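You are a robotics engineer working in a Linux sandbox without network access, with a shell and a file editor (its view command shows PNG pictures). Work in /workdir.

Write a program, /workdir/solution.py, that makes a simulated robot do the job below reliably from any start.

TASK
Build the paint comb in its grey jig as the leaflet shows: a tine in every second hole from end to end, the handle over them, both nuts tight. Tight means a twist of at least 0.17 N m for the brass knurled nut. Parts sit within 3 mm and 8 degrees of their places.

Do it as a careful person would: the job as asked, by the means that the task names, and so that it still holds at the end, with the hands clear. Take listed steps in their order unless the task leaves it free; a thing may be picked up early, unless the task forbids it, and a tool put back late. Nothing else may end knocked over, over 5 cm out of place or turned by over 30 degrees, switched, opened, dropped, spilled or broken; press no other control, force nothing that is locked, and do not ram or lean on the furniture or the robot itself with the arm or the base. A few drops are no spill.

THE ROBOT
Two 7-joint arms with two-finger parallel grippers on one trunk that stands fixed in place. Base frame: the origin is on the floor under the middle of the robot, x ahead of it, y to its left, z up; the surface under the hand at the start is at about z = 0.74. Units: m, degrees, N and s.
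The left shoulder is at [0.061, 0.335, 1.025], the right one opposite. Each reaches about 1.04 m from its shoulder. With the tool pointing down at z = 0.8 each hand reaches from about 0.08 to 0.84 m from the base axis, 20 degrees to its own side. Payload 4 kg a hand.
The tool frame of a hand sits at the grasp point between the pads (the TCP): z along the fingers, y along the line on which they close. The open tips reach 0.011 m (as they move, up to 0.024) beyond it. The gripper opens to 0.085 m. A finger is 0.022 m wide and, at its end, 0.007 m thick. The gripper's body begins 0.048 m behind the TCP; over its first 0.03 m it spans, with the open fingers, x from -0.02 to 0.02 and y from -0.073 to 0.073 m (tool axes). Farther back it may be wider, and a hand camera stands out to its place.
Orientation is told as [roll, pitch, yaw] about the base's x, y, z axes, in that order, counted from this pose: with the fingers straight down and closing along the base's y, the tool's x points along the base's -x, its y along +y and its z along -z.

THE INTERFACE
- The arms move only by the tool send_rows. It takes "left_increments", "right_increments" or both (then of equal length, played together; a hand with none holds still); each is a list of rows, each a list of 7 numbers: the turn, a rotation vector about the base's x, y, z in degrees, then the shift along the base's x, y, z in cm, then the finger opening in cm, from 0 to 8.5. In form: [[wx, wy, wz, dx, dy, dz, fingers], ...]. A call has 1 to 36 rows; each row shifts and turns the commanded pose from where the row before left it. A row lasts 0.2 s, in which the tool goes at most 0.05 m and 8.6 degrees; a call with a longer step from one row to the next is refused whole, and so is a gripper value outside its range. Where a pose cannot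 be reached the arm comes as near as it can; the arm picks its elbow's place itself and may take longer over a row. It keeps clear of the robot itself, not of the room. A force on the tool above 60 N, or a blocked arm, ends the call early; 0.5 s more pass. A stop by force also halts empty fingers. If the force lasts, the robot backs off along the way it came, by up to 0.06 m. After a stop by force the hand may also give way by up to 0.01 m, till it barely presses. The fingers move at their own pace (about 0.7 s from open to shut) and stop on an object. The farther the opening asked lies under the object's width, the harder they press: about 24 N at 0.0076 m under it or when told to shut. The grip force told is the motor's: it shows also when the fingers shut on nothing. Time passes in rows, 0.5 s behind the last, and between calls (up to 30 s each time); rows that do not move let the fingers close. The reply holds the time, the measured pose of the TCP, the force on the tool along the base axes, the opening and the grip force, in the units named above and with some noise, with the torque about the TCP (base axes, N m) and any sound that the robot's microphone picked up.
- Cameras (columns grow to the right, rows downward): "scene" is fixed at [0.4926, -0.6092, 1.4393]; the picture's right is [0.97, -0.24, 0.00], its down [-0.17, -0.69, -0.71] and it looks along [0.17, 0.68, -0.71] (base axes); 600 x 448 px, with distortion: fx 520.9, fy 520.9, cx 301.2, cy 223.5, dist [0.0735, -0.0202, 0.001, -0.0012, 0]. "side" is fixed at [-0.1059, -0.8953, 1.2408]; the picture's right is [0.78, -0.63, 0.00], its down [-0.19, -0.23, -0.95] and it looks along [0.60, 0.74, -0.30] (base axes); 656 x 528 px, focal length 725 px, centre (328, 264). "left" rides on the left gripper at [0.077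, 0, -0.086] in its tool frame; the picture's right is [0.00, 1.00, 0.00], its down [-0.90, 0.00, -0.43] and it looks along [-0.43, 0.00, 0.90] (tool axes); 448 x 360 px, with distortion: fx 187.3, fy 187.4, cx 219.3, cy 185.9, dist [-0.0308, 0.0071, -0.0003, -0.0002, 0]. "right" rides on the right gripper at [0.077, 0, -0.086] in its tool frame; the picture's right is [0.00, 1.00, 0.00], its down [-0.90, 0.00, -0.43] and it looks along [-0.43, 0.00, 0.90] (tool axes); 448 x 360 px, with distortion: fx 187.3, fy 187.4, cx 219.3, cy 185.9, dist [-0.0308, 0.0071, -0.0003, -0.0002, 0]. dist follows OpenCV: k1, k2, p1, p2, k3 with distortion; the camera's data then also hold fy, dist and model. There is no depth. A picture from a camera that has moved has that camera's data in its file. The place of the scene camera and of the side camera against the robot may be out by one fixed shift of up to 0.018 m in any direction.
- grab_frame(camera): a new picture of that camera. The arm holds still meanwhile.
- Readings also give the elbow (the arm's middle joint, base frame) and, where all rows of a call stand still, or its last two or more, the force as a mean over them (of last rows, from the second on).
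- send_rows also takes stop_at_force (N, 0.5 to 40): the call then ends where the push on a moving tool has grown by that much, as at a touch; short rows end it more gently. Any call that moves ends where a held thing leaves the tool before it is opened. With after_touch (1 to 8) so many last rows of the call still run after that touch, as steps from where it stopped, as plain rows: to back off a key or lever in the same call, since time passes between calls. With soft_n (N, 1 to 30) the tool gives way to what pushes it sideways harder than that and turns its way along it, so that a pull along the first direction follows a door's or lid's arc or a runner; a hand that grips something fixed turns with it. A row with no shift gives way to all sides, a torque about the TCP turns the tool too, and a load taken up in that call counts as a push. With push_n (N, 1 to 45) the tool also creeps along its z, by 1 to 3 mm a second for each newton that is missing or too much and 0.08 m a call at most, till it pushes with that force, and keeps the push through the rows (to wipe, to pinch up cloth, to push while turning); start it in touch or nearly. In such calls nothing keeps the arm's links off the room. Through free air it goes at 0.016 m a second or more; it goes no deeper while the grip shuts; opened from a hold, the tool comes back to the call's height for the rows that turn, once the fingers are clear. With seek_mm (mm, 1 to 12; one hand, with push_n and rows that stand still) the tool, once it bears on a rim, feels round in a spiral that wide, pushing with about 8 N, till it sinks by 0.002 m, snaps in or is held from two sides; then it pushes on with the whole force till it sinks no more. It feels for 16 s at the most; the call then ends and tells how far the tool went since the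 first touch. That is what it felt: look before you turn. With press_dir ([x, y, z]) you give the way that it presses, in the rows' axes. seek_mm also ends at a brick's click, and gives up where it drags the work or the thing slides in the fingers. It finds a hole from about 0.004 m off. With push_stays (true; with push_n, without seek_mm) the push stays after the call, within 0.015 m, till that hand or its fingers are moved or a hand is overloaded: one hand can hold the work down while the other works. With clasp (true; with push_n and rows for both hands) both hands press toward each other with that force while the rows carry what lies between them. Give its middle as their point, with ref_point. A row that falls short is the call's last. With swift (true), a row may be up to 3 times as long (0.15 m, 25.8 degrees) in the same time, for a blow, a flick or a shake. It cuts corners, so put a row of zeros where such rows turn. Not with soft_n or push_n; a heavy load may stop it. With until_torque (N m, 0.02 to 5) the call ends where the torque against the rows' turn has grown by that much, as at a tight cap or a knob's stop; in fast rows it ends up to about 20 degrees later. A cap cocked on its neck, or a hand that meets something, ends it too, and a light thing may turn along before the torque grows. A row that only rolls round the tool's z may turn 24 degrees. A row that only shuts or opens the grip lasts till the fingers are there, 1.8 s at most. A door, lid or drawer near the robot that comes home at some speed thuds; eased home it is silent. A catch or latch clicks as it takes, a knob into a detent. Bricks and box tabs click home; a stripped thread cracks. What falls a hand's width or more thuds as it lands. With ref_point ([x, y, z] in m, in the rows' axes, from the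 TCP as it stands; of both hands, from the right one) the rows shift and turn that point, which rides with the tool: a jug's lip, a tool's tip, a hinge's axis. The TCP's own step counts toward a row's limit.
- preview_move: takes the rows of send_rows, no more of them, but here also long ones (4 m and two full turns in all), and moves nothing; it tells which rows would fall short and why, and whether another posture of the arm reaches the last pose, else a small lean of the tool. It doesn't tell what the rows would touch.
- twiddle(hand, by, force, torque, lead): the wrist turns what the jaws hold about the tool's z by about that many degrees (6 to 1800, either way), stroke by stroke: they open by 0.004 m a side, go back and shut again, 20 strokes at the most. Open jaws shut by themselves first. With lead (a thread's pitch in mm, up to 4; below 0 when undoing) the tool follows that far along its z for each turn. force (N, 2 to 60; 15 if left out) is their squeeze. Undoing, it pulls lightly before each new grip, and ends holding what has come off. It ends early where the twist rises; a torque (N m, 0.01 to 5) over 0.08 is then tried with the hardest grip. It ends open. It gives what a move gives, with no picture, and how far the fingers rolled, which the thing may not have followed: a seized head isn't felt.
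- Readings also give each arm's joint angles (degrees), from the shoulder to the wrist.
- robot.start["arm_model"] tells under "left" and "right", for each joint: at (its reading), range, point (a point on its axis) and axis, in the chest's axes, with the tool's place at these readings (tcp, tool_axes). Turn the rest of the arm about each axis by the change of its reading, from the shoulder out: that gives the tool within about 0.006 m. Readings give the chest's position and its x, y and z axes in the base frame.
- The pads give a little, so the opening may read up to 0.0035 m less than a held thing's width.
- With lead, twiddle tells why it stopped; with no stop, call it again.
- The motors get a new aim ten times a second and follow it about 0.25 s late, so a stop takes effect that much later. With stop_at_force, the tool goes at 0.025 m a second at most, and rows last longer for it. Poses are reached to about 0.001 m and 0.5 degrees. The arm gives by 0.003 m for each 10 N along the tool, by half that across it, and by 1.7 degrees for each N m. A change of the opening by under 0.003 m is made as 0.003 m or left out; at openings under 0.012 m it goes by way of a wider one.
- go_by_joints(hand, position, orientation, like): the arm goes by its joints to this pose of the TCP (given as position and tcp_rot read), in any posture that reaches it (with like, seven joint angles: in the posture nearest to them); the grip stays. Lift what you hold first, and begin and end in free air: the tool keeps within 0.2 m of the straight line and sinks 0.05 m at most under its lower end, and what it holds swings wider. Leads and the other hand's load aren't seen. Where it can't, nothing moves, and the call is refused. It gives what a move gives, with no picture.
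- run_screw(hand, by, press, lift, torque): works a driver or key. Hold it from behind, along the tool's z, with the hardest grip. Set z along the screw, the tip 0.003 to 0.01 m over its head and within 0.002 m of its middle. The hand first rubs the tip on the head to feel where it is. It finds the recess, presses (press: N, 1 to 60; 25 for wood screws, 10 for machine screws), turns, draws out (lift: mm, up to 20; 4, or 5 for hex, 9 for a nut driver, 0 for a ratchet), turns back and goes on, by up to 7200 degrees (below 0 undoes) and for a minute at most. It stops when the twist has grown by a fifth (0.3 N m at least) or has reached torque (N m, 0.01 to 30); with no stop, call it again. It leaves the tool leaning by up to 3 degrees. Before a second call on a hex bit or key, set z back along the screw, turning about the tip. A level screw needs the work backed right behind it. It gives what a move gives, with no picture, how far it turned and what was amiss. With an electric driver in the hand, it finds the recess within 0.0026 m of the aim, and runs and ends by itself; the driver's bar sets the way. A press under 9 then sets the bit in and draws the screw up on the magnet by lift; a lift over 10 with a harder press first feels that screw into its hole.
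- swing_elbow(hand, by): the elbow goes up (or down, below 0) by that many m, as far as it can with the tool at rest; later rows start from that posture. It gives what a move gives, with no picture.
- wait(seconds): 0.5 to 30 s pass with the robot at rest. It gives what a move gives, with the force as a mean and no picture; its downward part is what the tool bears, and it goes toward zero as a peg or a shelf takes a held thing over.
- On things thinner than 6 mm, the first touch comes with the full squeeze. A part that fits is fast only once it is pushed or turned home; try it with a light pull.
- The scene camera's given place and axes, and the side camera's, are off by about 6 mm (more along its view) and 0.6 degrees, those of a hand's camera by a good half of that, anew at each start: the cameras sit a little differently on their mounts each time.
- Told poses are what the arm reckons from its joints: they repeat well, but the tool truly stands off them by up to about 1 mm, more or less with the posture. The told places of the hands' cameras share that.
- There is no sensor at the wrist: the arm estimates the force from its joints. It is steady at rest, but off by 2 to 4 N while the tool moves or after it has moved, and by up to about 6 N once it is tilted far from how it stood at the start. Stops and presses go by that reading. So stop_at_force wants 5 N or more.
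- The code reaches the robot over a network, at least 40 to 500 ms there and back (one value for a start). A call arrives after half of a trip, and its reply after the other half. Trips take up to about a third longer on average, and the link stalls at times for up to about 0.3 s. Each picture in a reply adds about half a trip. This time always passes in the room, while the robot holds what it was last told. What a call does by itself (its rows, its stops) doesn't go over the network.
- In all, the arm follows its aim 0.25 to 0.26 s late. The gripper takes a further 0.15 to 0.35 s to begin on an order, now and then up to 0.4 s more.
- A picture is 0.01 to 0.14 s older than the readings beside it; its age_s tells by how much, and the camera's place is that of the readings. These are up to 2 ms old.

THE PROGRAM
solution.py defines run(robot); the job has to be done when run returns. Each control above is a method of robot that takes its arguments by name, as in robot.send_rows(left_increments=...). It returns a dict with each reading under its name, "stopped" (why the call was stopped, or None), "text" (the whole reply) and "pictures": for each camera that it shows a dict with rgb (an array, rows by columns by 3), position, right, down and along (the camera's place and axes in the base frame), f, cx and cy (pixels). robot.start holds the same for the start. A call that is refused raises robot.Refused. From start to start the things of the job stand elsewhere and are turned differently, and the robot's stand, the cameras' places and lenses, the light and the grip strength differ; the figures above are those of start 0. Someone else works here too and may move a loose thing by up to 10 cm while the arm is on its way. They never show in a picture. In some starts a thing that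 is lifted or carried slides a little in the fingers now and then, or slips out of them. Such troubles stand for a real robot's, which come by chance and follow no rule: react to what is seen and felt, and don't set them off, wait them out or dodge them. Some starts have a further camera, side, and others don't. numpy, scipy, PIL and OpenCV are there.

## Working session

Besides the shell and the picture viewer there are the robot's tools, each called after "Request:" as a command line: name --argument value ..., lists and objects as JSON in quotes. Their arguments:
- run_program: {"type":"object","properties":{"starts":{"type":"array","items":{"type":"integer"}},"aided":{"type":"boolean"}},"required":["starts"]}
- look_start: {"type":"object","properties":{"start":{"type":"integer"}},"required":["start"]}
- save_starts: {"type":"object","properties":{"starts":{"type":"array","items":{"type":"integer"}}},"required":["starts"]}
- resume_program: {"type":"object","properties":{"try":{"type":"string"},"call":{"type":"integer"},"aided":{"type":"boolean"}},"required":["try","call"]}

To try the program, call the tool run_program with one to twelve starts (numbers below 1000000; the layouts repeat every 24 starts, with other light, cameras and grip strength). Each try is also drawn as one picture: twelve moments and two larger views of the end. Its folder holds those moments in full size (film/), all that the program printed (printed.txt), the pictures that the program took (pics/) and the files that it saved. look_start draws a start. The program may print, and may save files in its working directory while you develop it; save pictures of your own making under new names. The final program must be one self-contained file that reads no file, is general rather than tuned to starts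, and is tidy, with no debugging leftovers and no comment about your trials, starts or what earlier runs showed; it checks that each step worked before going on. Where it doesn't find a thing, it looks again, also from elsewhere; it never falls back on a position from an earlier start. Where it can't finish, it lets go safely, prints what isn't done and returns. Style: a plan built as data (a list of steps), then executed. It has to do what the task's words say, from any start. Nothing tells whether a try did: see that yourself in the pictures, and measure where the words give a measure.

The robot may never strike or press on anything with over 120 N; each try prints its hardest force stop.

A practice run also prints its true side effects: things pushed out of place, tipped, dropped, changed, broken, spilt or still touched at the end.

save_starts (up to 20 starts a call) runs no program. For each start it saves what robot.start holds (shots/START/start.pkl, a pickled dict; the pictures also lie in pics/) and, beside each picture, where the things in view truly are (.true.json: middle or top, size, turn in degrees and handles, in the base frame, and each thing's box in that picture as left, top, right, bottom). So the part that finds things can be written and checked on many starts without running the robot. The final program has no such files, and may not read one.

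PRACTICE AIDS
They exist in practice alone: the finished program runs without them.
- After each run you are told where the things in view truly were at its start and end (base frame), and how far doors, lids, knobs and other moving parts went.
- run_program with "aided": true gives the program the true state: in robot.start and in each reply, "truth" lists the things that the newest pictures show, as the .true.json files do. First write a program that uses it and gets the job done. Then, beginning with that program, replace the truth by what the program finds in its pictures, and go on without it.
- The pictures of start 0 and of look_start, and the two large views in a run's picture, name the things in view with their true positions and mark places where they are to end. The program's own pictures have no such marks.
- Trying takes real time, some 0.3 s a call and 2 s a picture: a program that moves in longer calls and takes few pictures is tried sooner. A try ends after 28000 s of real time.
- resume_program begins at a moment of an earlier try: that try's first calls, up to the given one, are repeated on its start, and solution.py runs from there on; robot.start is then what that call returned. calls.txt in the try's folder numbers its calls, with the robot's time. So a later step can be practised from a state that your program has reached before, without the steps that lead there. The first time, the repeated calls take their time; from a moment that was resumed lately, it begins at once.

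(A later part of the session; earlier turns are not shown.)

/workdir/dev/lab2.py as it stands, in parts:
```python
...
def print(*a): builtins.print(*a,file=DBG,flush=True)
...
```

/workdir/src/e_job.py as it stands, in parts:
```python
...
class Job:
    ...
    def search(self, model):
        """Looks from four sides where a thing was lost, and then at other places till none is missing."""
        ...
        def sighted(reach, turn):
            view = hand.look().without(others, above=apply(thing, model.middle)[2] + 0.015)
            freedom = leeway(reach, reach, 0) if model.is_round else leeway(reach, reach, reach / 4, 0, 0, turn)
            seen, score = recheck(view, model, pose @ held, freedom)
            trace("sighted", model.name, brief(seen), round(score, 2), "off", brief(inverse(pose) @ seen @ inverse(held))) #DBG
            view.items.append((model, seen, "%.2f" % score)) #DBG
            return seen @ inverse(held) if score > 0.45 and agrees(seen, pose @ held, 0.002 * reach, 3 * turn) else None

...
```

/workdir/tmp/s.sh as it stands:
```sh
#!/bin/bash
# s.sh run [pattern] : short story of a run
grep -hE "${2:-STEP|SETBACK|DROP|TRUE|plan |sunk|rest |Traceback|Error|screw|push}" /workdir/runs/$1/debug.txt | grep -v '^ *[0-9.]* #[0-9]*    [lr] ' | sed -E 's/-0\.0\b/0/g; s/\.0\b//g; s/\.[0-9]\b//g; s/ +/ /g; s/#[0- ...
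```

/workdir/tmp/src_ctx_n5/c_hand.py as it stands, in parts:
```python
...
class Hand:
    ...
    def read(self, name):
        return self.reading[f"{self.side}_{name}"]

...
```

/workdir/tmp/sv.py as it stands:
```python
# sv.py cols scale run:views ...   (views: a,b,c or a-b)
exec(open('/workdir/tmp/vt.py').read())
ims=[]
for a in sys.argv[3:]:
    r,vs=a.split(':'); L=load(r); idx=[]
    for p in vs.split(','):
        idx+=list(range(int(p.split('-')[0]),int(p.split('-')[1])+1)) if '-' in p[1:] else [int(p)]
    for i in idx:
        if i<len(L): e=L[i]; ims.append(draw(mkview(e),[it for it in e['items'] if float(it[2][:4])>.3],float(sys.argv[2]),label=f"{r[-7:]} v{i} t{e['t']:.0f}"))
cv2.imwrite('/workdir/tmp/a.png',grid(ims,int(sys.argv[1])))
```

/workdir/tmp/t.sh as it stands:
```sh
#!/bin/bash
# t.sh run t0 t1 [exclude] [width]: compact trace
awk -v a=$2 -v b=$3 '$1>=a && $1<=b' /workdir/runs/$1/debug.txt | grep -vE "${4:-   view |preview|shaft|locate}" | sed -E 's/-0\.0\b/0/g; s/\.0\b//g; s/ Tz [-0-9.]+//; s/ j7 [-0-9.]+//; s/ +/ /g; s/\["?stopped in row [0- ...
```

Request:
run_program --starts '[1210,1211,1212,1213,1214,1215,1216,1217,1218,1219,1220,1221]'

```text
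start 1210: the program ran to its end; ended at 770 s after 392 calls; force stops 0; side effects: none; picture: runs/055_start1210/film.png
truly, at the start (base frame, m): grey comb jig middle [0.677, 0.07, 0.77], turned -177.0 degrees; drilled comb bar middle [0.615, 0.375, 0.772], turned 108.0 degrees; green-headed tine middle [0.565, -0.075, 0.78], turned -90.0 degrees; green-headed tine middle [0.615, -0.075, 0.78], turned -90.0 degrees; green-headed tine middle [0.665, -0.075, 0.78], turned -90.0 degrees; green-headed tine middle [0.715, -0.075, 0.78], turned -90.0 degrees; green-headed tine middle [0.765, -0.075, 0.78], turned -90.0 degrees; teal comb handle middle [0.756, 0.466, 0.768], turned 89.0 degrees; brass knurled nut middle [0.615, -0.165, 0.754], turned -90.0 degrees; brass knurled nut middle [0.715, -0.125, 0.754], turned -70.0 degrees; comb tine board middle [0.665, -0.12, 0.769], turned -90.0 degrees; comb bar board middle [0.647, 0.484, 0.744], turned -79.0 degrees
truly, at the end (base frame, m): grey comb jig middle [0.677, 0.07, 0.77], turned -177.0 degrees; drilled comb bar middle [0.676, 0.071, 0.815], turned -177.0 degrees; green-headed tine middle [0.746, 0.074, 0.789], turned -71.0 degrees; green-headed tine middle [0.606, 0.067, 0.789], turned -12.0 degrees; green-headed tine middle [0.641, 0.069, 0.789], turned -71.0 degrees; green-headed tine middle [0.676, 0.071, 0.789], turned -102.0 degrees; green-headed tine middle [0.711, 0.073, 0.789], turned -43.0 degrees; teal comb handle middle [0.676, 0.071, 0.83], turned 3.0 degrees; brass knurled nut middle [0.77, 0.076, 0.832], turned -108.0 degrees; brass knurled nut middle [0.582, 0.066, 0.832], turned -118.0 degrees; comb bar board middle [0.647, 0.484, 0.744], turned -79.0 degrees
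The comb is built.

start 1211: the program ran to its end; ended at 770 s after 323 calls; force stops 0; side effects: none; picture: runs/055_start1211/film.png
truly, at the start (base frame, m): grey comb jig middle [0.678, 0.1, 0.77], turned -90.0 degrees; drilled comb bar middle [0.678, 0.377, 0.772], turned 1.0 degrees; green-headed tine middle [0.567, -0.179, 0.78], turned -87.0 degrees; green-headed tine middle [0.617, -0.177, 0.78], turned -87.0 degrees; green-headed tine middle [0.667, -0.174, 0.78], turned -87.0 degrees; green-headed tine middle [0.717, -0.171, 0.78], turned -87.0 degrees; green-headed tine middle [0.767, -0.168, 0.78], turned -87.0 degrees; teal comb handle middle [0.629, 0.48, 0.771], turned 3.0 degrees; brass knurled nut middle [0.616, -0.22, 0.754], turned -162.0 degrees; brass knurled nut middle [0.713, -0.109, 0.754], turned 45.0 degrees; comb tine board middle [0.669, -0.219, 0.769], turned -87.0 degrees
truly, at the end (base frame, m): grey comb jig middle [0.678, 0.1, 0.77], turned -90.0 degrees; drilled comb bar middle [0.677, 0.1, 0.815], turned -90.0 degrees; green-headed tine middle [0.678, 0.03, 0.789], turned -135.0 degrees; green-headed tine middle [0.678, 0.064, 0.789], turned -107.0 degrees; green-headed tine middle [0.677, 0.134, 0.789], turned -143.0 degrees; green-headed tine middle [0.677, 0.169, 0.789], turned -83.0 degrees; green-headed tine middle [0.677, 0.099, 0.789], turned -33.0 degrees; teal comb handle middle [0.677, 0.101, 0.83], turned -90.0 degrees; brass knurled nut middle [0.677, 0.006, 0.832], turned 126.0 degrees; brass knurled nut middle [0.677, 0.194, 0.832], turned 59.0 degrees; comb bar board middle [0.67, 0.394, 0.744], turned -96.0 degrees
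The comb is built.

start 1212: the program ran to its end; ended at 752 s after 362 calls; force stops 0; side effects: none; picture: runs/055_start1212/film.png
truly, at the start (base frame, m): grey comb jig middle [0.628, 0.1, 0.77], turned -90.0 degrees; drilled comb bar middle [0.578, 0.334, 0.772], turned 28.0 degrees; green-headed tine middle [0.528, -0.155, 0.78], turned -90.0 degrees; green-headed tine middle [0.578, -0.155, 0.78], turned -90.0 degrees; green-headed tine middle [0.628, -0.155, 0.78], turned -90.0 degrees; green-headed tine middle [0.678, -0.155, 0.78], turned -90.0 degrees; green-headed tine middle [0.728, -0.155, 0.78], turned -90.0 degrees; teal comb handle middle [0.577, 0.521, 0.768], turned -93.0 degrees; brass knurled nut middle [0.584, -0.118, 0.754], turned 169.0 degrees; brass knurled nut middle [0.672, -0.119, 0.754], turned -174.0 degrees; comb bar board middle [0.623, 0.403, 0.744], turned -86.0 degrees; comb leaflet middle [0.893, 0.1, 0.873], turned -90.0 degrees; comb tine board middle [0.628, -0.2, 0.769], turned -90.0 degrees
truly, at the end (base frame, m): grey comb jig middle [0.628, 0.1, 0.77], turned -90.0 degrees; drilled comb bar middle [0.628, 0.1, 0.815], turned -90.0 degrees; teal comb handle middle [0.628, 0.1, 0.83], turned 90.0 degrees; brass knurled nut middle [0.627, 0.194, 0.832], turned -133.0 degrees; brass knurled nut middle [0.628, 0.006, 0.832], turned 116.0 degrees; comb bar board middle [0.623, 0.403, 0.744], turned -86.0 degrees
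set the handle over the tines: the handle slipped out of the fingers
The comb is built.

start 1213: the program ran to its end; ended at 759 s after 344 calls; force stops 0; side effects: none; picture: runs/055_start1213/film.png
truly, at the start (base frame, m): grey comb jig middle [0.628, 0.05, 0.77], turned -90.0 degrees; drilled comb bar middle [0.567, 0.324, 0.772], turned 9.0 degrees; green-headed tine middle [0.529, -0.191, 0.78], turned -92.0 degrees; green-headed tine middle [0.579, -0.192, 0.78], turned -92.0 degrees; green-headed tine middle [0.629, -0.194, 0.78], turned -92.0 degrees; green-headed tine middle [0.679, -0.196, 0.78], turned -92.0 degrees; green-headed tine middle [0.729, -0.197, 0.78], turned -92.0 degrees; teal comb handle middle [0.622, 0.434, 0.771], turned -13.0 degrees; brass knurled nut middle [0.576, -0.282, 0.754], turned -92.0 degrees; brass knurled nut middle [0.674, -0.245, 0.754], turned -113.0 degrees; comb tine board middle [0.628, -0.239, 0.769], turned -92.0 degrees; comb bar board middle [0.628, 0.35, 0.744], turned -90.0 degrees; comb leaflet middle [0.893, 0.05, 0.873], turned -90.0 degrees
truly, at the end (base frame, m): grey comb jig middle [0.628, 0.05, 0.77], turned -90.0 degrees; drilled comb bar middle [0.628, 0.051, 0.815], turned -90.0 degrees; green-headed tine middle [0.628, 0.016, 0.789], turned -48.0 degrees; green-headed tine middle [0.628, 0.086, 0.789], turned -71.0 degrees; green-headed tine middle [0.627, 0.121, 0.789], turned -109.0 degrees; green-headed tine middle [0.627, 0.051, 0.789], turned -58.0 degrees; green-headed tine middle [0.628, -0.019, 0.789], turned -2.0 degrees; teal comb handle middle [0.628, 0.051, 0.83], turned -90.0 degrees; brass knurled nut middle [0.628, -0.043, 0.832], turned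 -81.0 degrees; brass knurled nut middle [0.627, 0.145, 0.832], turned -137.0 degrees; comb bar board middle [0.628, 0.35, 0.744], turned -90.0 degrees; comb tine board middle [0.628, -0.239, 0.769], turned -92.0 degrees
The comb is built.

start 1214: the program ran to its end; ended at 668 s after 330 calls; force stops 0; side effects: none; picture: runs/055_start1214/film.png
truly, at the start (base frame, m): grey comb jig middle [0.678, 0.15, 0.77], turned -90.0 degrees; drilled comb bar middle [0.679, 0.423, 0.772], turned 2.0 degrees; green-headed tine middle [0.572, -0.117, 0.78], turned -95.0 degrees; green-headed tine middle [0.622, -0.121, 0.78], turned -95.0 degrees; green-headed tine middle [0.672, -0.125, 0.78], turned -95.0 degrees; green-headed tine middle [0.722, -0.129, 0.78], turned -95.0 degrees; green-headed tine middle [0.771, -0.132, 0.78], turned -95.0 degrees; teal comb handle middle [0.616, 0.575, 0.768], turned -143.0 degrees; brass knurled nut middle [0.616, -0.025, 0.745], turned -24.0 degrees; brass knurled nut middle [0.714, -0.218, 0.754], turned -95.0 degrees; comb tine board middle [0.668, -0.169, 0.769], turned -95.0 degrees; comb bar board middle [0.639, 0.456, 0.744], turned -94.0 degrees
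truly, at the end (base frame, m): grey comb jig middle [0.678, 0.15, 0.77], turned -90.0 degrees; drilled comb bar middle [0.677, 0.15, 0.815], turned -90.0 degrees; green-headed tine middle [0.677, 0.115, 0.789], turned -105.0 degrees; green-headed tine middle [0.677, 0.185, 0.789], turned -95.0 degrees; green-headed tine middle [0.677, 0.22, 0.789], turned -99.0 degrees; green-headed tine middle [0.678, 0.15, 0.789], turned -72.0 degrees; green-headed tine middle [0.678, 0.079, 0.789], turned -35.0 degrees; teal comb handle middle [0.677, 0.15, 0.83], turned 90.0 degrees; brass knurled nut middle [0.677, 0.244, 0.832], turned -36.0 degrees; brass knurled nut middle [0.678, 0.056, 0.832], turned -85.0 degrees; comb bar board middle [0.639, 0.456, 0.744], turned -94.0 degrees
The comb is built.

start 1215: the program ran to its end; ended at 822 s after 408 calls; force stops 0; side effects: none; picture: runs/055_start1215/film.png
truly, at the start (base frame, m): grey comb jig middle [0.678, 0.15, 0.77], turned -90.0 degrees; drilled comb bar middle [0.675, 0.554, 0.772], turned -25.0 degrees; green-headed tine middle [0.569, -0.092, 0.78], turned -87.0 degrees; green-headed tine middle [0.619, -0.089, 0.78], turned -87.0 degrees; green-headed tine middle [0.669, -0.087, 0.78], turned -87.0 degrees; green-headed tine middle [0.718, -0.085, 0.78], turned -87.0 degrees; green-headed tine middle [0.768, -0.082, 0.78], turned -87.0 degrees; teal comb handle middle [0.63, 0.394, 0.771], turned 9.0 degrees; brass knurled nut middle [0.623, -0.179, 0.754], turned -87.0 degrees; brass knurled nut middle [0.723, -0.175, 0.754], turned -87.0 degrees; comb tine board middle [0.671, -0.132, 0.769], turned -87.0 degrees; comb bar board middle [0.63, 0.457, 0.744], turned -104.0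 degrees
truly, at the end (base frame, m): grey comb jig middle [0.678, 0.15, 0.77], turned -90.0 degrees; drilled comb bar middle [0.678, 0.151, 0.815], turned -90.0 degrees; green-headed tine middle [0.677, 0.081, 0.789], turned -135.0 degrees; green-headed tine middle [0.678, 0.151, 0.789], turned -73.0 degrees; green-headed tine middle [0.679, 0.221, 0.789], turned -135.0 degrees; green-headed tine middle [0.679, 0.186, 0.789], turned -64.0 degrees; green-headed tine middle [0.678, 0.116, 0.789], turned -105.0 degrees; teal comb handle middle [0.678, 0.15, 0.83], turned -90.0 degrees; brass knurled nut middle [0.677, 0.057, 0.832], turned -80.0 degrees; brass knurled nut middle [0.679, 0.245, 0.832], turned -1.0 degrees; comb bar board middle [0.63, 0.457, 0.744], turned -104.0 degrees
set the first nut on its stud: the fingers did not shut on the nut
set the first nut on its stud: the nut is not seen in its seat
set the first nut on its stud: the nut was laid down for a better grip
The comb is built.

start 1216: the program ran to its end; ended at 683 s after 313 calls; force stops 0; side effects: none; picture: runs/055_start1216/film.png
truly, at the start (base frame, m): grey comb jig middle [0.628, 0.15, 0.77], turned -90.0 degrees; drilled comb bar middle [0.568, 0.411, 0.772], turned -164.0 degrees; green-headed tine middle [0.531, -0.15, 0.78], turned -88.0 degrees; green-headed tine middle [0.581, -0.149, 0.78], turned -88.0 degrees; green-headed tine middle [0.631, -0.147, 0.78], turned -88.0 degrees; green-headed tine middle [0.681, -0.146, 0.78], turned -88.0 degrees; green-headed tine middle [0.731, -0.144, 0.78], turned -88.0 degrees; teal comb handle middle [0.596, 0.489, 0.771], turned 3.0 degrees; brass knurled nut middle [0.573, -0.189, 0.754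], turned 85.0 degrees; brass knurled nut middle [0.676, -0.213, 0.754], turned 8.0 degrees; comb tine board middle [0.632, -0.192, 0.769], turned -88.0 degrees; comb leaflet middle [0.877, 0.163, 0.873], turned -92.0 degrees; comb bar board middle [0.598, 0.449, 0.744], turned -87.0 degrees
truly, at the end (base frame, m): grey comb jig middle [0.628, 0.15, 0.77], turned -90.0 degrees; drilled comb bar middle [0.628, 0.15, 0.815], turned 90.0 degrees; green-headed tine middle [0.627, 0.08, 0.789], turned -102.0 degrees; green-headed tine middle [0.628, 0.15, 0.789], turned -72.0 degrees; green-headed tine middle [0.629, 0.22, 0.789], turned -134.0 degrees; green-headed tine middle [0.629, 0.185, 0.789], turned -44.0 degrees; green-headed tine middle [0.628, 0.115, 0.789], turned -70.0 degrees; teal comb handle middle [0.629, 0.15, 0.83], turned -90.0 degrees; brass knurled nut middle [0.629, 0.244, 0.832], turned 150.0 degrees; brass knurled nut middle [0.628, 0.056, 0.832], turned -25.0 degrees; comb bar board middle [0.598, 0.449, 0.744], turned -87.0 degrees
The comb is built.

start 1217: the program ran to its end; ended at 704 s after 355 calls; force stops 0; side effects: none; picture: runs/055_start1217/film.png
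truly, at the start (base frame, m): grey comb jig middle [0.628, 0.25, 0.77], turned -90.0 degrees; drilled comb bar middle [0.563, 0.54, 0.772], turned 179.0 degrees; green-headed tine middle [0.552, -0.054, 0.78], turned -88.0 degrees; green-headed tine middle [0.602, -0.052, 0.78], turned -88.0 degrees; green-headed tine middle [0.652, -0.051, 0.78], turned -88.0 degrees; green-headed tine middle [0.702, -0.049, 0.78], turned -88.0 degrees; green-headed tine middle [0.752, -0.047, 0.78], turned -88.0 degrees; teal comb handle middle [0.593, 0.598, 0.771], turned 177.0 degrees; brass knurled nut middle [0.605, -0.142, 0.754], turned -88.0 degrees; brass knurled nut middle [0.705, -0.139, 0.754], turned -88.0 degrees; comb tine board middle [0.653, -0.096, 0.769], turned -88.0 degrees
truly, at the end (base frame, m): grey comb jig middle [0.628, 0.25, 0.77], turned -90.0 degrees; drilled comb bar middle [0.628, 0.251, 0.815], turned 90.0 degrees; green-headed tine middle [0.628, 0.216, 0.789], turned -74.0 degrees; green-headed tine middle [0.628, 0.285, 0.789], turned -44.0 degrees; green-headed tine middle [0.629, 0.321, 0.789], turned 3.0 degrees; green-headed tine middle [0.628, 0.251, 0.789], turned -75.0 degrees; green-headed tine middle [0.627, 0.181, 0.789], turned -45.0 degrees; teal comb handle middle [0.628, 0.252, 0.83], turned 90.0 degrees; brass knurled nut middle [0.629, 0.345, 0.832], turned -97.0 degrees; brass knurled nut middle [0.628, 0.157, 0.832], turned -64.0 degrees; comb bar board middle [0.617, 0.567, 0.744], turned -88.0 degrees
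The comb is built.

start 1218: the program ran to its end; ended at 699 s after 311 calls; force stops 0; side effects: none; picture: runs/055_start1218/film.png
truly, at the start (base frame, m): grey comb jig middle [0.678, 0.05, 0.77], turned -90.0 degrees; drilled comb bar middle [0.625, 0.311, 0.772], turned -11.0 degrees; green-headed tine middle [0.572, -0.182, 0.78], turned -91.0 degrees; green-headed tine middle [0.622, -0.183, 0.78], turned -91.0 degrees; green-headed tine middle [0.672, -0.183, 0.78], turned -91.0 degrees; green-headed tine middle [0.722, -0.184, 0.78], turned -91.0 degrees; green-headed tine middle [0.772, -0.184, 0.78], turned -91.0 degrees; teal comb handle middle [0.653, 0.436, 0.771], turned -148.0 degrees; brass knurled nut middle [0.621, -0.273, 0.754], turned -91.0 degrees; brass knurled nut middle [0.716, -0.218, 0.754], turned -91.0 degrees; comb tine board middle [0.671, -0.228, 0.769], turned -91.0 degrees
truly, at the end (base frame, m): grey comb jig middle [0.678, 0.05, 0.77], turned -90.0 degrees; drilled comb bar middle [0.677, 0.05, 0.815], turned -90.0 degrees; green-headed tine middle [0.677, -0.021, 0.789], turned -45.0 degrees; green-headed tine middle [0.677, 0.049, 0.789], turned -60.0 degrees; green-headed tine middle [0.677, 0.119, 0.789], turned -133.0 degrees; green-headed tine middle [0.677, 0.084, 0.789], turned -71.0 degrees; green-headed tine middle [0.678, 0.014, 0.789], turned -71.0 degrees; teal comb handle middle [0.677, 0.049, 0.83], turned 90.0 degrees; brass knurled nut middle [0.678, -0.044, 0.832], turned -94.0 degrees; brass knurled nut middle [0.677, 0.144, 0.832], turned -160.0 degrees; comb bar board middle [0.661, 0.375, 0.744], turned -96.0 degrees
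The comb is built.

start 1219: the program ran to its end; ended at 895 s after 359 calls; force stops 0; side effects: none; picture: runs/055_start1219/film.png
truly, at the start (base frame, m): grey comb jig middle [0.628, 0.2, 0.77], turned -90.0 degrees; drilled comb bar middle [0.594, 0.397, 0.772], turned 18.0 degrees; green-headed tine middle [0.528, -0.055, 0.78], turned -90.0 degrees; green-headed tine middle [0.578, -0.055, 0.78], turned -90.0 degrees; green-headed tine middle [0.628, -0.055, 0.78], turned -90.0 degrees; green-headed tine middle [0.678, -0.055, 0.78], turned -90.0 degrees; green-headed tine middle [0.728, -0.055, 0.78], turned -90.0 degrees; teal comb handle middle [0.567, 0.563, 0.768], turned -55.0 degrees; brass knurled nut middle [0.578, -0.145, 0.754], turned -90.0 degrees; brass knurled nut middle [0.673, -0.015, 0.754], turned -155.0 degrees; comb tine board middle [0.628, -0.1, 0.769], turned -90.0 degrees
truly, at the end (base frame, m): grey comb jig middle [0.628, 0.2, 0.77], turned -90.0 degrees; drilled comb bar middle [0.628, 0.2, 0.815], turned -90.0 degrees; green-headed tine middle [0.627, 0.165, 0.789], turned -16.0 degrees; green-headed tine middle [0.628, 0.234, 0.789], turned -76.0 degrees; green-headed tine middle [0.628, 0.27, 0.789], turned -154.0 degrees; green-headed tine middle [0.629, 0.199, 0.789], turned -75.0 degrees; green-headed tine middle [0.628, 0.13, 0.789], turned -66.0 degrees; teal comb handle middle [0.629, 0.199, 0.83], turned -90.0 degrees; brass knurled nut middle [0.628, 0.106, 0.832], turned -94.0 degrees; brass knurled nut middle [0.629, 0.294, 0.832], turned -72.0 degrees; comb bar board middle [0.628, 0.5, 0.744], turned -90.0 degrees
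The comb is built.

start 1220: the program ran to its end; ended at 1354 s after 654 calls; force stops 0; side effects: none; picture: runs/055_start1220/film.png
truly, at the start (base frame, m): grey comb jig middle [0.678, 0.2, 0.77], turned -90.0 degrees; drilled comb bar middle [0.685, 0.404, 0.772], turned 21.0 degrees; green-headed tine middle [0.571, -0.086, 0.78], turned -87.0 degrees; green-headed tine middle [0.621, -0.084, 0.78], turned -87.0 degrees; green-headed tine middle [0.671, -0.082, 0.78], turned -87.0 degrees; green-headed tine middle [0.721, -0.08, 0.78], turned -87.0 degrees; green-headed tine middle [0.771, -0.077, 0.78], turned -87.0 degrees; teal comb handle middle [0.673, 0.572, 0.771], turned -156.0 degrees; brass knurled nut middle [0.625, -0.174, 0.754], turned -87.0 degrees; brass knurled nut middle [0.725, -0.169, 0.754], turned -87.0 degrees; comb tine board middle [0.673, -0.127, 0.769], turned -87.0 degrees; comb bar board middle [0.653, 0.494, 0.744], turned -79.0 degrees
truly, at the end (base frame, m): grey comb jig middle [0.678, 0.2, 0.77], turned -90.0 degrees; drilled comb bar middle [0.679, 0.2, 0.815], turned -90.0 degrees; green-headed tine middle [0.679, 0.129, 0.789], turned -131.0 degrees; green-headed tine middle [0.678, 0.2, 0.789], turned -57.0 degrees; green-headed tine middle [0.679, 0.27, 0.789], turned -134.0 degrees; green-headed tine middle [0.678, 0.235, 0.789], turned -70.0 degrees; green-headed tine middle [0.678, 0.164, 0.789], turned -106.0 degrees; teal comb handle middle [0.67, 0.202, 0.85], turned 85.0 degrees; brass knurled nut middle [0.625, -0.174, 0.754], turned -87.0 degrees; brass knurled nut middle [0.63, 0.232, 0.756], turned -68.0 degrees; comb bar board middle [0.653, 0.494, 0.744], turned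 -79.0 degrees
set the first nut on its stud: the nut slipped out of the fingers
set the first nut on its stud: the nut slipped out of the fingers
set the first nut on its stud: the nut was laid down for a better grip
set the first nut on its stud: the nut slipped out of the fingers
set the first nut on its stud: the nut was laid down for a better grip
set the first nut on its stud: the nut slipped out of the fingers
set the first nut on its stud: the jig was not seen to stand still
set the first nut on its stud: the jig was not seen to stand still
set the first nut on its stud: the nut slipped out of the fingers
set the first nut on its stud: the nut slipped out of the fingers
set the first nut on its stud: the nut was laid down for a better grip
set the first nut on its stud: the nut slipped out of the fingers
set the first nut on its stud: the nut slipped out of the fingers
set the first nut on its stud: the jig was not seen to stand still
set the first nut on its stud: the nut slipped out of the fingers
set the first nut on its stud: the nut slipped out of the fingers
set the first nut on its stud: the jig was not seen to stand still
set the first nut on its stud: the jig was not seen to stand still
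set the first nut on its stud: the nut slipped out of the fingers
set the first nut on its stud: the nut slipped out of the fingers
Not done: set the first nut on its stud; tighten the first nut; set the second nut on its stud; tighten the second nut

start 1221: the program ran to its end; ended at 724 s after 366 calls; force stops 0; side effects: none; picture: runs/055_start1221/film.png
truly, at the start (base frame, m): grey comb jig middle [0.628, 0.15, 0.77], turned -90.0 degrees; drilled comb bar middle [0.647, 0.326, 0.77], turned -7.0 degrees; green-headed tine middle [0.529, -0.087, 0.78], turned -91.0 degrees; green-headed tine middle [0.579, -0.088, 0.78], turned -91.0 degrees; green-headed tine middle [0.629, -0.09, 0.78], turned -91.0 degrees; green-headed tine middle [0.679, -0.091, 0.78], turned -91.0 degrees; green-headed tine middle [0.729, -0.092, 0.78], turned -91.0 degrees; teal comb handle middle [0.644, 0.574, 0.768], turned -112.0 degrees; brass knurled nut middle [0.582, -0.051, 0.754], turned -94.0 degrees; brass knurled nut middle [0.687, -0.151, 0.754], turned 126.0 degrees; comb bar board middle [0.614, 0.449, 0.744], turned -87.0 degrees; comb tine board middle [0.628, -0.135, 0.769], turned -91.0 degrees
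truly, at the end (base frame, m): grey comb jig middle [0.628, 0.15, 0.77], turned -90.0 degrees; drilled comb bar middle [0.628, 0.15, 0.815], turned -90.0 degrees; green-headed tine middle [0.628, 0.116, 0.789], turned -104.0 degrees; green-headed tine middle [0.628, 0.186, 0.789], turned -163.0 degrees; green-headed tine middle [0.628, 0.221, 0.789], turned -166.0 degrees; green-headed tine middle [0.628, 0.151, 0.789], turned -78.0 degrees; green-headed tine middle [0.628, 0.08, 0.789], turned -141.0 degrees; teal comb handle middle [0.628, 0.15, 0.83], turned 90.0 degrees; brass knurled nut middle [0.629, 0.244, 0.832], turned -50.0 degrees; comb bar board middle [0.614, 0.449, 0.744], turned -87.0 degrees
set the first nut on its stud: the nut was laid down for a better grip
The comb is built.
```

```bash
cd /workdir; bash tmp/s.sh 055_start1220 "STEP|SETBACK|plan |sunk|rest |sits|stock|drag|held|stopped" 150 | awk '/STEP 9/{p=1} p' | head -60
```

```text
 249 STEP 9 set the handle over the tines
 249 plan handle (673 571 748|-156 -0 0) 3 (left, (673 571 796|-156 0 0))
 265 held handle (-0 0 0|-0 -0 0) 1 abs (-0 0 -47|-0 -0 0)
 267 held handle (0 -0 -0|0 0 0) 1 abs (-0 0 -48|-0 0 0)
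 269 held handle (0 0 1|-0 -1 0) 1 abs (0 0 -46|-0 -1 0)
 279 sunk handle 0
 296 sits handle (1 0 -0|0 -0 0) 0.93
 296 STEP 10 set the first nut on its stud
 296 plan nut (725 -169 749|0 0 0) 33 (left, (722 -168 777|150 -25 0))
 311 !! the nut slipped 
 326 stock nut [(625 -174 749|0 0 0), (702 -11 749|0 0 0)] 
 326 plan nut (702 -11 749|0 0 0) 8 (left, (700 -9 776|135 -5 0))
 349 held nut (0 -1 6|0 0 0) 0.28 abs (0 -1 -19|0 5 0)
 353 !! the nut slipped 
 369 stock nut [(678 307 847|89 84 3), (625 -174 749|0 0 0)] 
 369 plan nut (678 307 847|89 84 3) relay 56 (left, (678 302 868|92 0 0))
 385 rest (400 200 744|90 20 0) (400 217 760|90 -64 0)
 391 !! the nut was laid down for a better grip 
 408 stock nut [(399 200 740|0 0 0), (625 -174 749|0 0 0)] 
 408 plan nut (399 200 740|0 0 0) 2 (left, (399 200 766|165 0 0))
 425 held nut (0 0 0|0 0 0) 0.88 abs (-1 0 -26|0 0 0)
 428 held nut (0 -0 -0|0 0 0) 1 abs (-1 -0 -26|0 0 0)
 434 held nut (0 0 -2|0 0 0) 1 abs (-1 -0 -28|0 0 0)
 441 held nut (0 0 2|0 0 0) 0.96 abs (-1 -0 -26|0 0 0)
 446 !! the nut slipped 
 459 stock nut [(547 92 752|140 87 113), (625 -174 749|0 0 0)] vague
 473 stock nut [(548 92 752|37 88 -140), (625 -174 749|0 0 0)] 
 478 plan nut (548 92 752|37 88 -140) relay 61 (right, (549 98 772|-103 0 0))
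 494 rest (400 197 746|-90 30 0) (400 182 760|-90 -61 0)
 500 !! the nut was laid down for a better grip 
 520 stock nut [(401 194 740|0 0 0), (625 -174 749|0 0 0)] 
 520 plan nut (401 194 740|0 0 0) 2 (left, (401 194 766|165 0 0))
 538 held nut (0 0 0|0 0 0) 0.79 abs (1 0 -27|0 -0 0)
 540 held nut (0 -0 0|0 0 0) 0.91 abs (1 -0 -27|0 -0 0)
 547 held nut (0 -0 -1|0 0 0) 0.93 abs (1 -0 -29|0 -0 0)
 551 !! the nut slipped 
 565 stock nut [(597 195 740|0 0 0), (625 -174 749|0 0 0)] 
 565 plan nut (597 195 740|0 0 0) 10 (left, (597 195 766|30 0 0))
 593 held nut (0 0 1|0 0 0) 0.84 abs (0 0 -25|0 -0 0)
 595 held nut (0 -0 0|0 0 0) 0.89 abs (0 -0 -26|0 -0 0)
 601 held nut (0 -0 -1|0 0 0) 0 abs (0 -0 -28|0 -0 0)
 608 held nut (0 0 0|0 0 0) 0.93 abs (0 0 -26|0 -0 0)
 614 held nut (0 -0 -0|0 0 0) 0.93 abs (0 -0 -27|0 -0 0)
 620 held nut (0 0 0|0 0 0) 1 abs (0 -0 -26|0 -0 0)
 627 held nut (0 -0 -1|0 0 0) 1 abs (0 -0 -28|0 -0 0)
 633 held nut (0 0 0|0 0 0) 0.96 abs (0 0 -26|0 -0 0)
 639 held nut (0 -0 -1|0 0 0) 0.89 abs (0 -0 -28|0 -0 0)
 639 !! the jig was not seen to stand still 
 646 held nut (0 0 0|0 0 0) 0.81 abs (0 0 -26|0 -0 0)
 648 held nut (0 -0 0|0 0 0) 1 abs (0 -0 -27|0 -0 0)
 654 held nut (0 -0 -1|0 0 0) 1 abs (0 -0 -28|0 -0 0)
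 661 held nut (0 0 0|0 0 0) 0.96 abs (0 0 -26|0 -0 0)
 667 held nut (0 -0 -1|0 0 0) 1 abs (0 -0 -28|0 -0 0)
 673 held nut (0 -0 0|0 0 0) 0.86 abs (0 -0 -26|0 -0 0)
 680 held nut (0 0 -4|0 0 0) 1 abs (0 -0 -31|0 -0 0)
 686 held nut (0 0 1|0 0 0) 0.88 abs (0 -0 -29|0 -0 0)
 692 held nut (0 -0 0|0 0 0) 1 abs (0 -0 -30|0 -0 0)
 692 !! the jig was not seen to stand still 
 699 held nut (0 0 1|0 0 0) 0.72 abs (0 0 -29|0 -0 0)
 701 held nut (0 0 1|0 0 0) 0.79 abs (0 0 -29|0 -0 0)
```

View /workdir/runs/055_start1220/film.png

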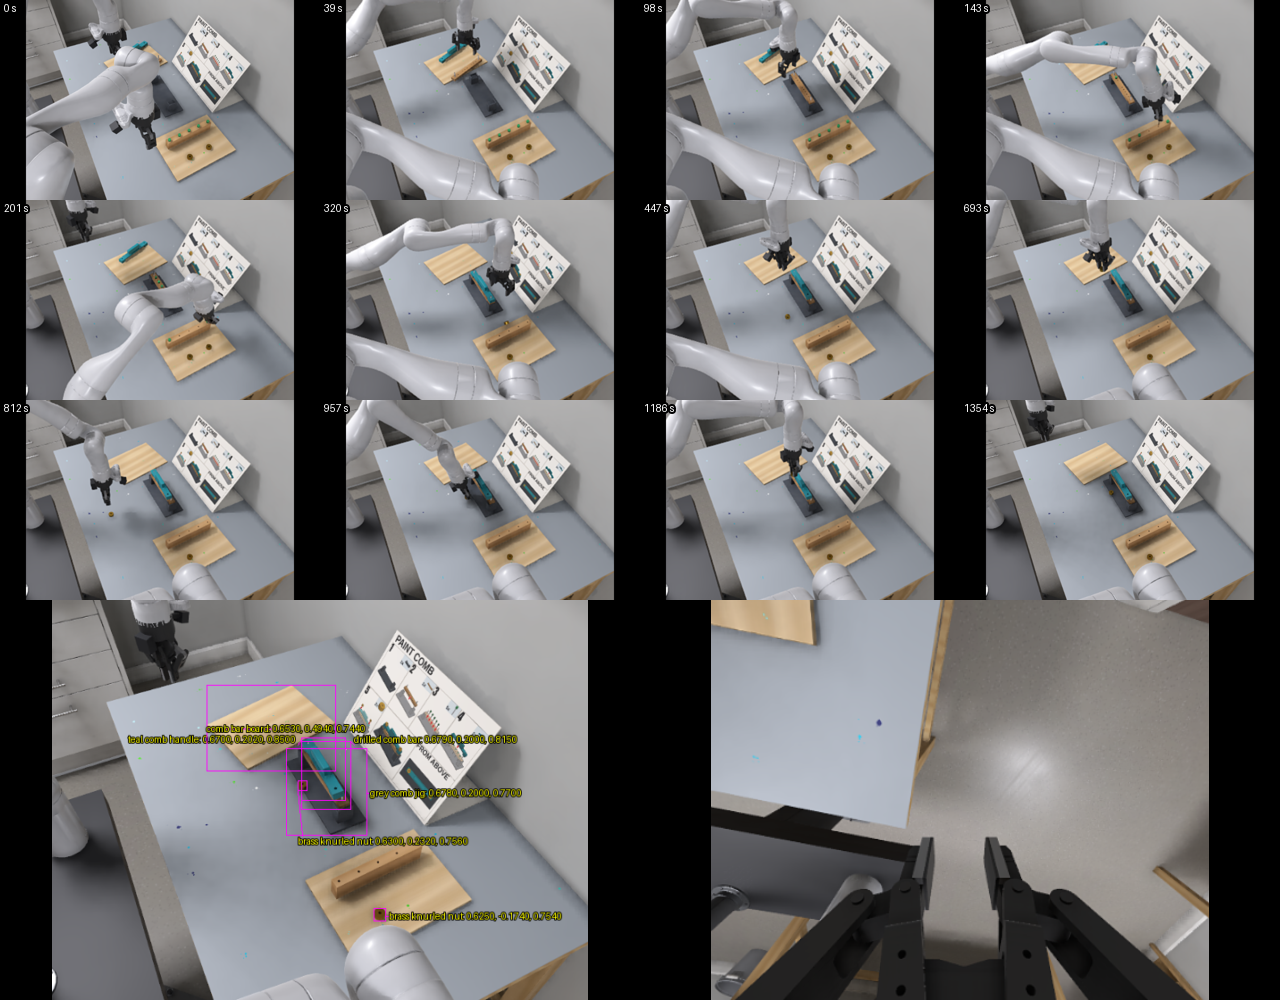

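```bash
cd /workdir && bash tmp/t.sh 055_start1220 345 386 "xxx|preview" 170; bash tmp/t.sh 055_start1220 420 446 "xxx|preview" 170 | grep -E "work|view"
```

```text
 346.1 #200 l 3 (700.6 -10.4 809.6|135.3 -5.1 -0.1) e[0.6 -0.4 -1.4 0.3 -0.1 -0.1] F [-1, -1.1, -0.7] w 0.0264 24.6 
 349.6 #201 l 14 (656 293 877.7|-179.7 -5.1 0) e[1 0 -1.3 0.3 -0.1 0] F [-0 -0 0] w 0.0264 24.7 
 349.6 #202 view 55
 349.6 #202 held nut (0 -1.3 6.5|0 0 0) 0.28 abs (0.3 -1.3 -19.5|0 5.1 0)
 349.6 #202 work (677.9 199 792|-89.8 0 0) 0.74 0.82 (0.2 0.2 0|0.3 0 0)
 349.6 #202 stud (677.6 292.9 827|-89.8 0 0) 0.93 (0.2 0 0|0 0 0)
 351.3 #203 l 3 (676.4 292.9 871|-179.7 -5 -0.1) e[0.4 -0.1 -1 0.3 0 -0.1] F [-1 1 1] w 0.0264 24.8 
 351.3 #203 aim nut 0 off (-0.2 -0.1 9.6|0.1 0.1 -0.1)
 353.5 #204 l 8 (678.1 300.8 865.3|-179.6 -5.2 -0.9) e[2.1 7.8 4.3 0.4 -0.2 -0.9] F [0.8, 1, 0.1] w 0.0108 2.7 6 [stopped in row 6 (left hand): the held thing left the to
 353.5 #204 SETBACK set the first nut on its stud the nut slipped out of the fingers 
 358.2 #205 l 20 (630.3 355.7 891.1|-48.2 -0.4 0.2) e[0.3 -1.3 1.1 -0.2 -0.4 0.2] F [-0 0 0] w 0.0851 0.2 
 358.2 #206 view 56
 361.8 #207 l 13 (734.3 350.6 891.2|-137.8 -0.3 0.2) e[-0.7 -0.4 1.2 0.2 -0.3 0.2] F [-0 -1 -0] w 0.0851 0 
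 361.8 #208 view 57
 365.4 #209 l 13 (729.6 244.7 890.9|132 -0.1 0.2) e[-0.4 -0.3 0.9 0 -0.1 0.2] F [-1 -0 0] w 0.0851 0.1 
 365.4 #210 view 58
 369 #211 l 13 (623.2 250 890.5|41.9 -0.3 0) e[-0.8 -1 0.5 -0.1 -0.3 0] F [0 -2 -0] w 0.0851 0.1 
 369 #212 view 59
 369 #212 locate nut [((678.5 307.8 847|89.1 84.2 3.4), (0.91)), ((885.7 394.4 805.6|-8.8 54.6 -15.4), (0.45)), ((697.1 278.8 814.1|0 0 0), (0.2)), ((881.6 396.1 797.8|-4
 369 #212 stock nut [(678.5 307.8 847|89.1 84.2 3.4), (625.2 -174.4 749|0 0 0)] 
 369 #215 plan nut (678.5 307.8 847|89.1 84.2 3.4) relay 56.5 (left, (678.7 302.3 868.5|92.5 0 0), (0, 0, 0.0055))
 375.1 #216 l 10 (679.1 301.4 913.9|92.5 0 0.4) e[0.1 -0.6 0.9 0 0 0.4] F [-3 -1 0] w 0.0384 0.1 
 375.1 #217 view 60
 375.1 #217 sighted nut (678.7 307.6 847|92.5 84.2 0) 0.51 off (-0.2 -0.3 0|0 0 0)
 376.8 #218 l 3 (678.4 301.5 903.4|92.5 0 0.4) e[-0.6 -0.5 0.4 0 0 0.4] F [-1 -1 -1] w 0.0384 0 
 379.3 #219 l 9 (678.5 301.4 868.5|92.5 0 0.5) e[-0.5 -0.6 0.5 0 0 0.5] F [-1 -0 0] w 0.0384 0 6 
 379.3 #220 view 61
 379.3 #220 sighted nut (678.8 308.2 847|92.5 84.2 0) 0.49 off (0.6 -0.1 0|0 0 0)
 380.9 #221 l 1 (678.5 301.6 869.1|92.5 0 0.4) e[-0.5 -0.4 1.1 0 0 0.4] F [-1 -1 0] w 0.0243 22.8 
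 382.1 #222 l 3 (678.7 301 903.5|92.5 0 0.4) e[-0.3 -1 0.5 0 0 0.4] F [-1, 0.4, -0.2] w 0.0243 22.9 
 385.5 #223 l 13 (399.6 217.2 785.5|90.2 -64.1 0.3) e[-0.4 -0.8 0.5 0.2 -0.1 0.3] F [1 -2 -0] w 0.0243 23 
 385.5 #223 rest (400 200.7 744.4|90 20 0) (400 217.8 760|90 -64.2 0)
 425.9 #246 view 68
 428.4 #248 view 69
 434.7 #250 view 70
 434.7 #250 work (679.9 192.7 792|-89.2 0 0) 0.64 0.7 (0.4 20.8 0|6.8 0 0)
 434.7 #250 work (679.5 200.2 792|-89.1 0 0) 0.68 0.5 (-10.9 -1.2 0|2.9 0 0)
 434.7 #250 work (679.7 200.1 792|-89.7 0 0) 0.65 0.32 (-1.2 1.7 0|0.1 0 0)
 434.7 #250 work (679.8 200 792|-89.8 0 0) 0.66 0.33 (-7.2 0 0|-0.5 0 0)
 434.7 #250 work (679.6 200 792|-89.8 0 0) 0.65 0.32 (0.2 0.1 0|-0.8 0 0)
 441 #252 view 71
```

```bash
cd /workdir && bash tmp/t.sh 055_start1220 326 346 "xxx|preview" 170 | grep -v locate; python tmp/sv.py 4 1 055_start1220:53-58,60,61,68,69,70,71
```

```text
 326.8 #188 l 13 (623.8 18.9 889.7|20.8 -0.1 0.2) e[0.8 -1.1 -0.3 0.3 -0.1 0.2] F [1, -1.51, -0.42] w 0.0847 0 
 326.8 #189 view 52
 326.8 #189 stock nut [(625.2 -174.4 749|0 0 0), (702.1 -11.2 749|0 0 0)] 
 326.8 #189 plan nut (702.1 -11.2 749|0 0 0) 8.1 (left, (700.8 -9.9 776.3|135 -5 0), (0, 0, 0.0055))
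 333.9 #190 l 19 (695.1 -4.5 869.2|135.3 -5.1 -0.1) e[0.1 -0.5 -0.8 0.3 -0.1 -0.1] F [-0 -0 -0] w 0.038 0 
 333.9 #191 view 53
 333.9 #191 sighted nut (701.6 -11.3 749|135 0 0) 0.46 off (0.3 0.4 0|0 0 0)
 335.7 #192 l 4 (699 -8.6 810.2|135.3 -5.1 -0.1) e[1 -0.6 -0.8 0.3 -0.1 -0.1] F [-2 -0 0] w 0.038 0 
 337 #193 l 3 (697.8 -8.9 810.6|135.3 -5.1 -0.2) e[-0.2 -0.9 -0.4 0.3 -0.1 -0.2] F [-2 -1 0] w 0.038 0.1 
 338.3 #194 l 3 (698.2 -8.2 810.4|135.3 -5.1 -0.1) e[0.2 -0.2 -0.6 0.3 -0.1 -0.1] F [-2 -1 0] w 0.038 0.1 
 340.8 #195 l 9 (699.1 -9 775|135.3 -5.1 -0.1) e[-0.9 1 -1 0.3 -0.1 -0.1] F [-1, -0.9, 0.2] w 0.038 0 6 
 340.8 #196 view 54
 340.8 #196 sighted nut (701.2 -9.3 749|135 0 0) 0.33 off (1.7 -1.1 0.2|0 0 0)
 342.2 #197 l 2 (699.2 -9.1 775.5|135.3 -5.1 -0.1) e[-0.8 0.9 -0.5 0.3 -0.1 -0.1] F [-0 -0 0] w 0.038 0.1 
 343.5 #198 l 3 (700.3 -10.7 774.7|135.3 -5.1 -0.1) e[0.3 -0.7 -1.3 0.3 -0.1 -0.1] F [-0 -0 -0] w 0.038 0.1 
 344.8 #199 l 1 (700.4 -10.5 774.9|135.3 -5.1 -0.2) e[0.4 -0.5 -1.1 0.3 -0.1 -0.2] F [-1 -0 -0] w 0.0264 25.2 
```

View /workdir/tmp/a.png

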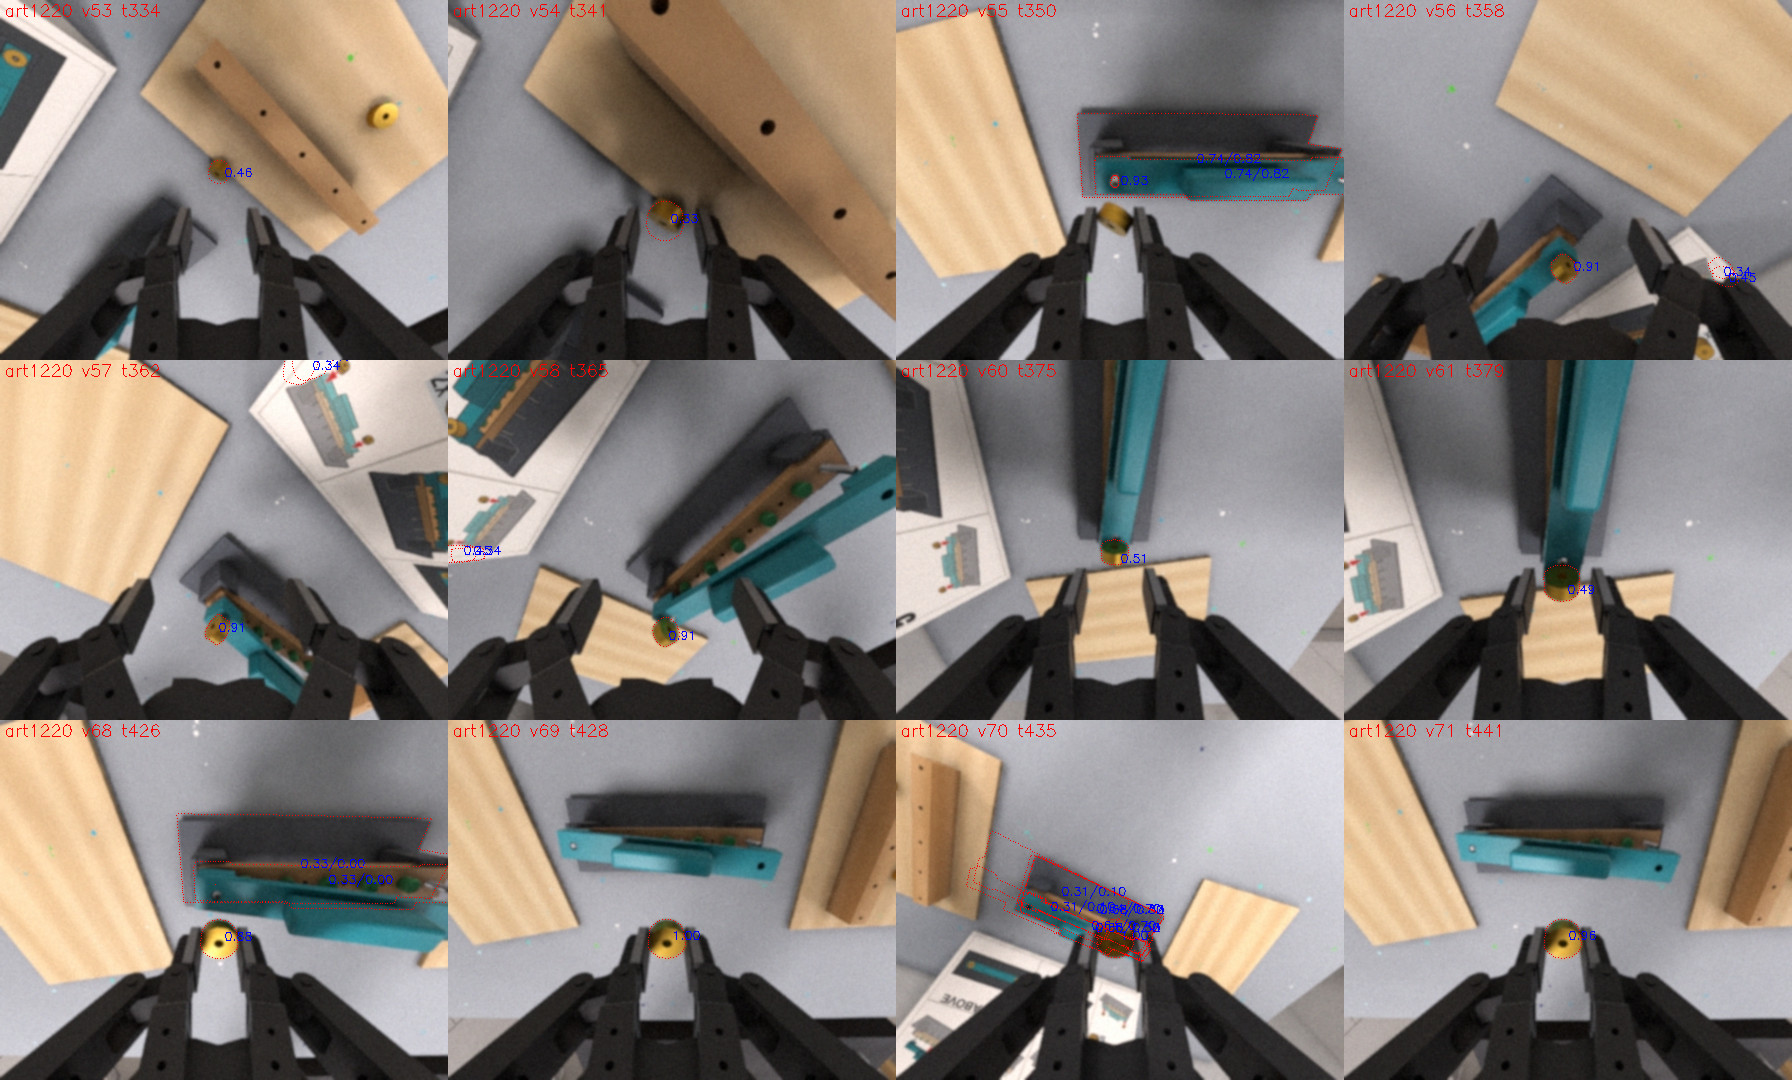

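```bash
cd /workdir && cat > tmp/nutgrip.py <<'E'
import glob,re,numpy as np
rows=[]
for f in sorted(glob.glob('/workdir/runs/0[4-5]*/debug.txt')):
    if int(f.split('/')[3][:3])<44: continue
    L=open(f).read().splitlines(); w=None; sighted=[]
    for k,l in enumerate(L):
        m=re.search(r' w (\S+) ',l)
        if m: w=float(m.group(1))
        if ' plan nut' in l or ' plan tine' in l: sighted=[]
        m=re.search(r'sighted (nut|tine) \(.*?\) (\S+) off',l)
        if m: sighted.append(float(m.group(2)))
        m=re.search(r'held (nut|tine) \(.*?\) (\S+) abs (\(.*\))',l)
        if m: held=(float(m.group(2)),m.group(3))
        m=re.search(r'aim (nut|tine) 0',l)
        if m:
            out=''; n=0
            for l2 in L[k+1:]:
                if 'sunk' in l2: n+=1
                if 'SETBACK' in l2: out=l2.split('SETBACK')[1][-40:]; break
                if 'STEP' in l2: break
            rows.append((m.group(1),f.split('/')[3],l.split()[0],w,sighted,held,n,out))
for kind in('nut','tine'):
    R=[r for r in rows if r[0]==kind]
    print(kind,len(R),'widths',np.unique([r[3] for r in R],return_counts=True))
    if kind=='nut': print('held',np.histogram([r[5][0] for r in R],np.arange(0,1.11,.1))[0],'sighted',np.histogram([min(r[4]+[1]) for r in R],np.arange(0,1.11,.1))[0])
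    for r in R:
        if r[7] and 'slipped' not in r[7] or r[6]>4 or (kind=='nut' and (r[5][0]<.55 or r[3]>.025 or min(r[4]+[1])<.55)) or (r[7] and kind=='nut'): print('  ',*r[1:])
E
python tmp/nutgrip.py
```

```text
Traceback (most recent call last):
  File "/workdir/tmp/nutgrip.py", line 8, in <module>
    if m: w=float(m.group(1))
            ~~~~~^^^^^^^^^^^^
ValueError: could not convert string to float: '(-178.0'
```

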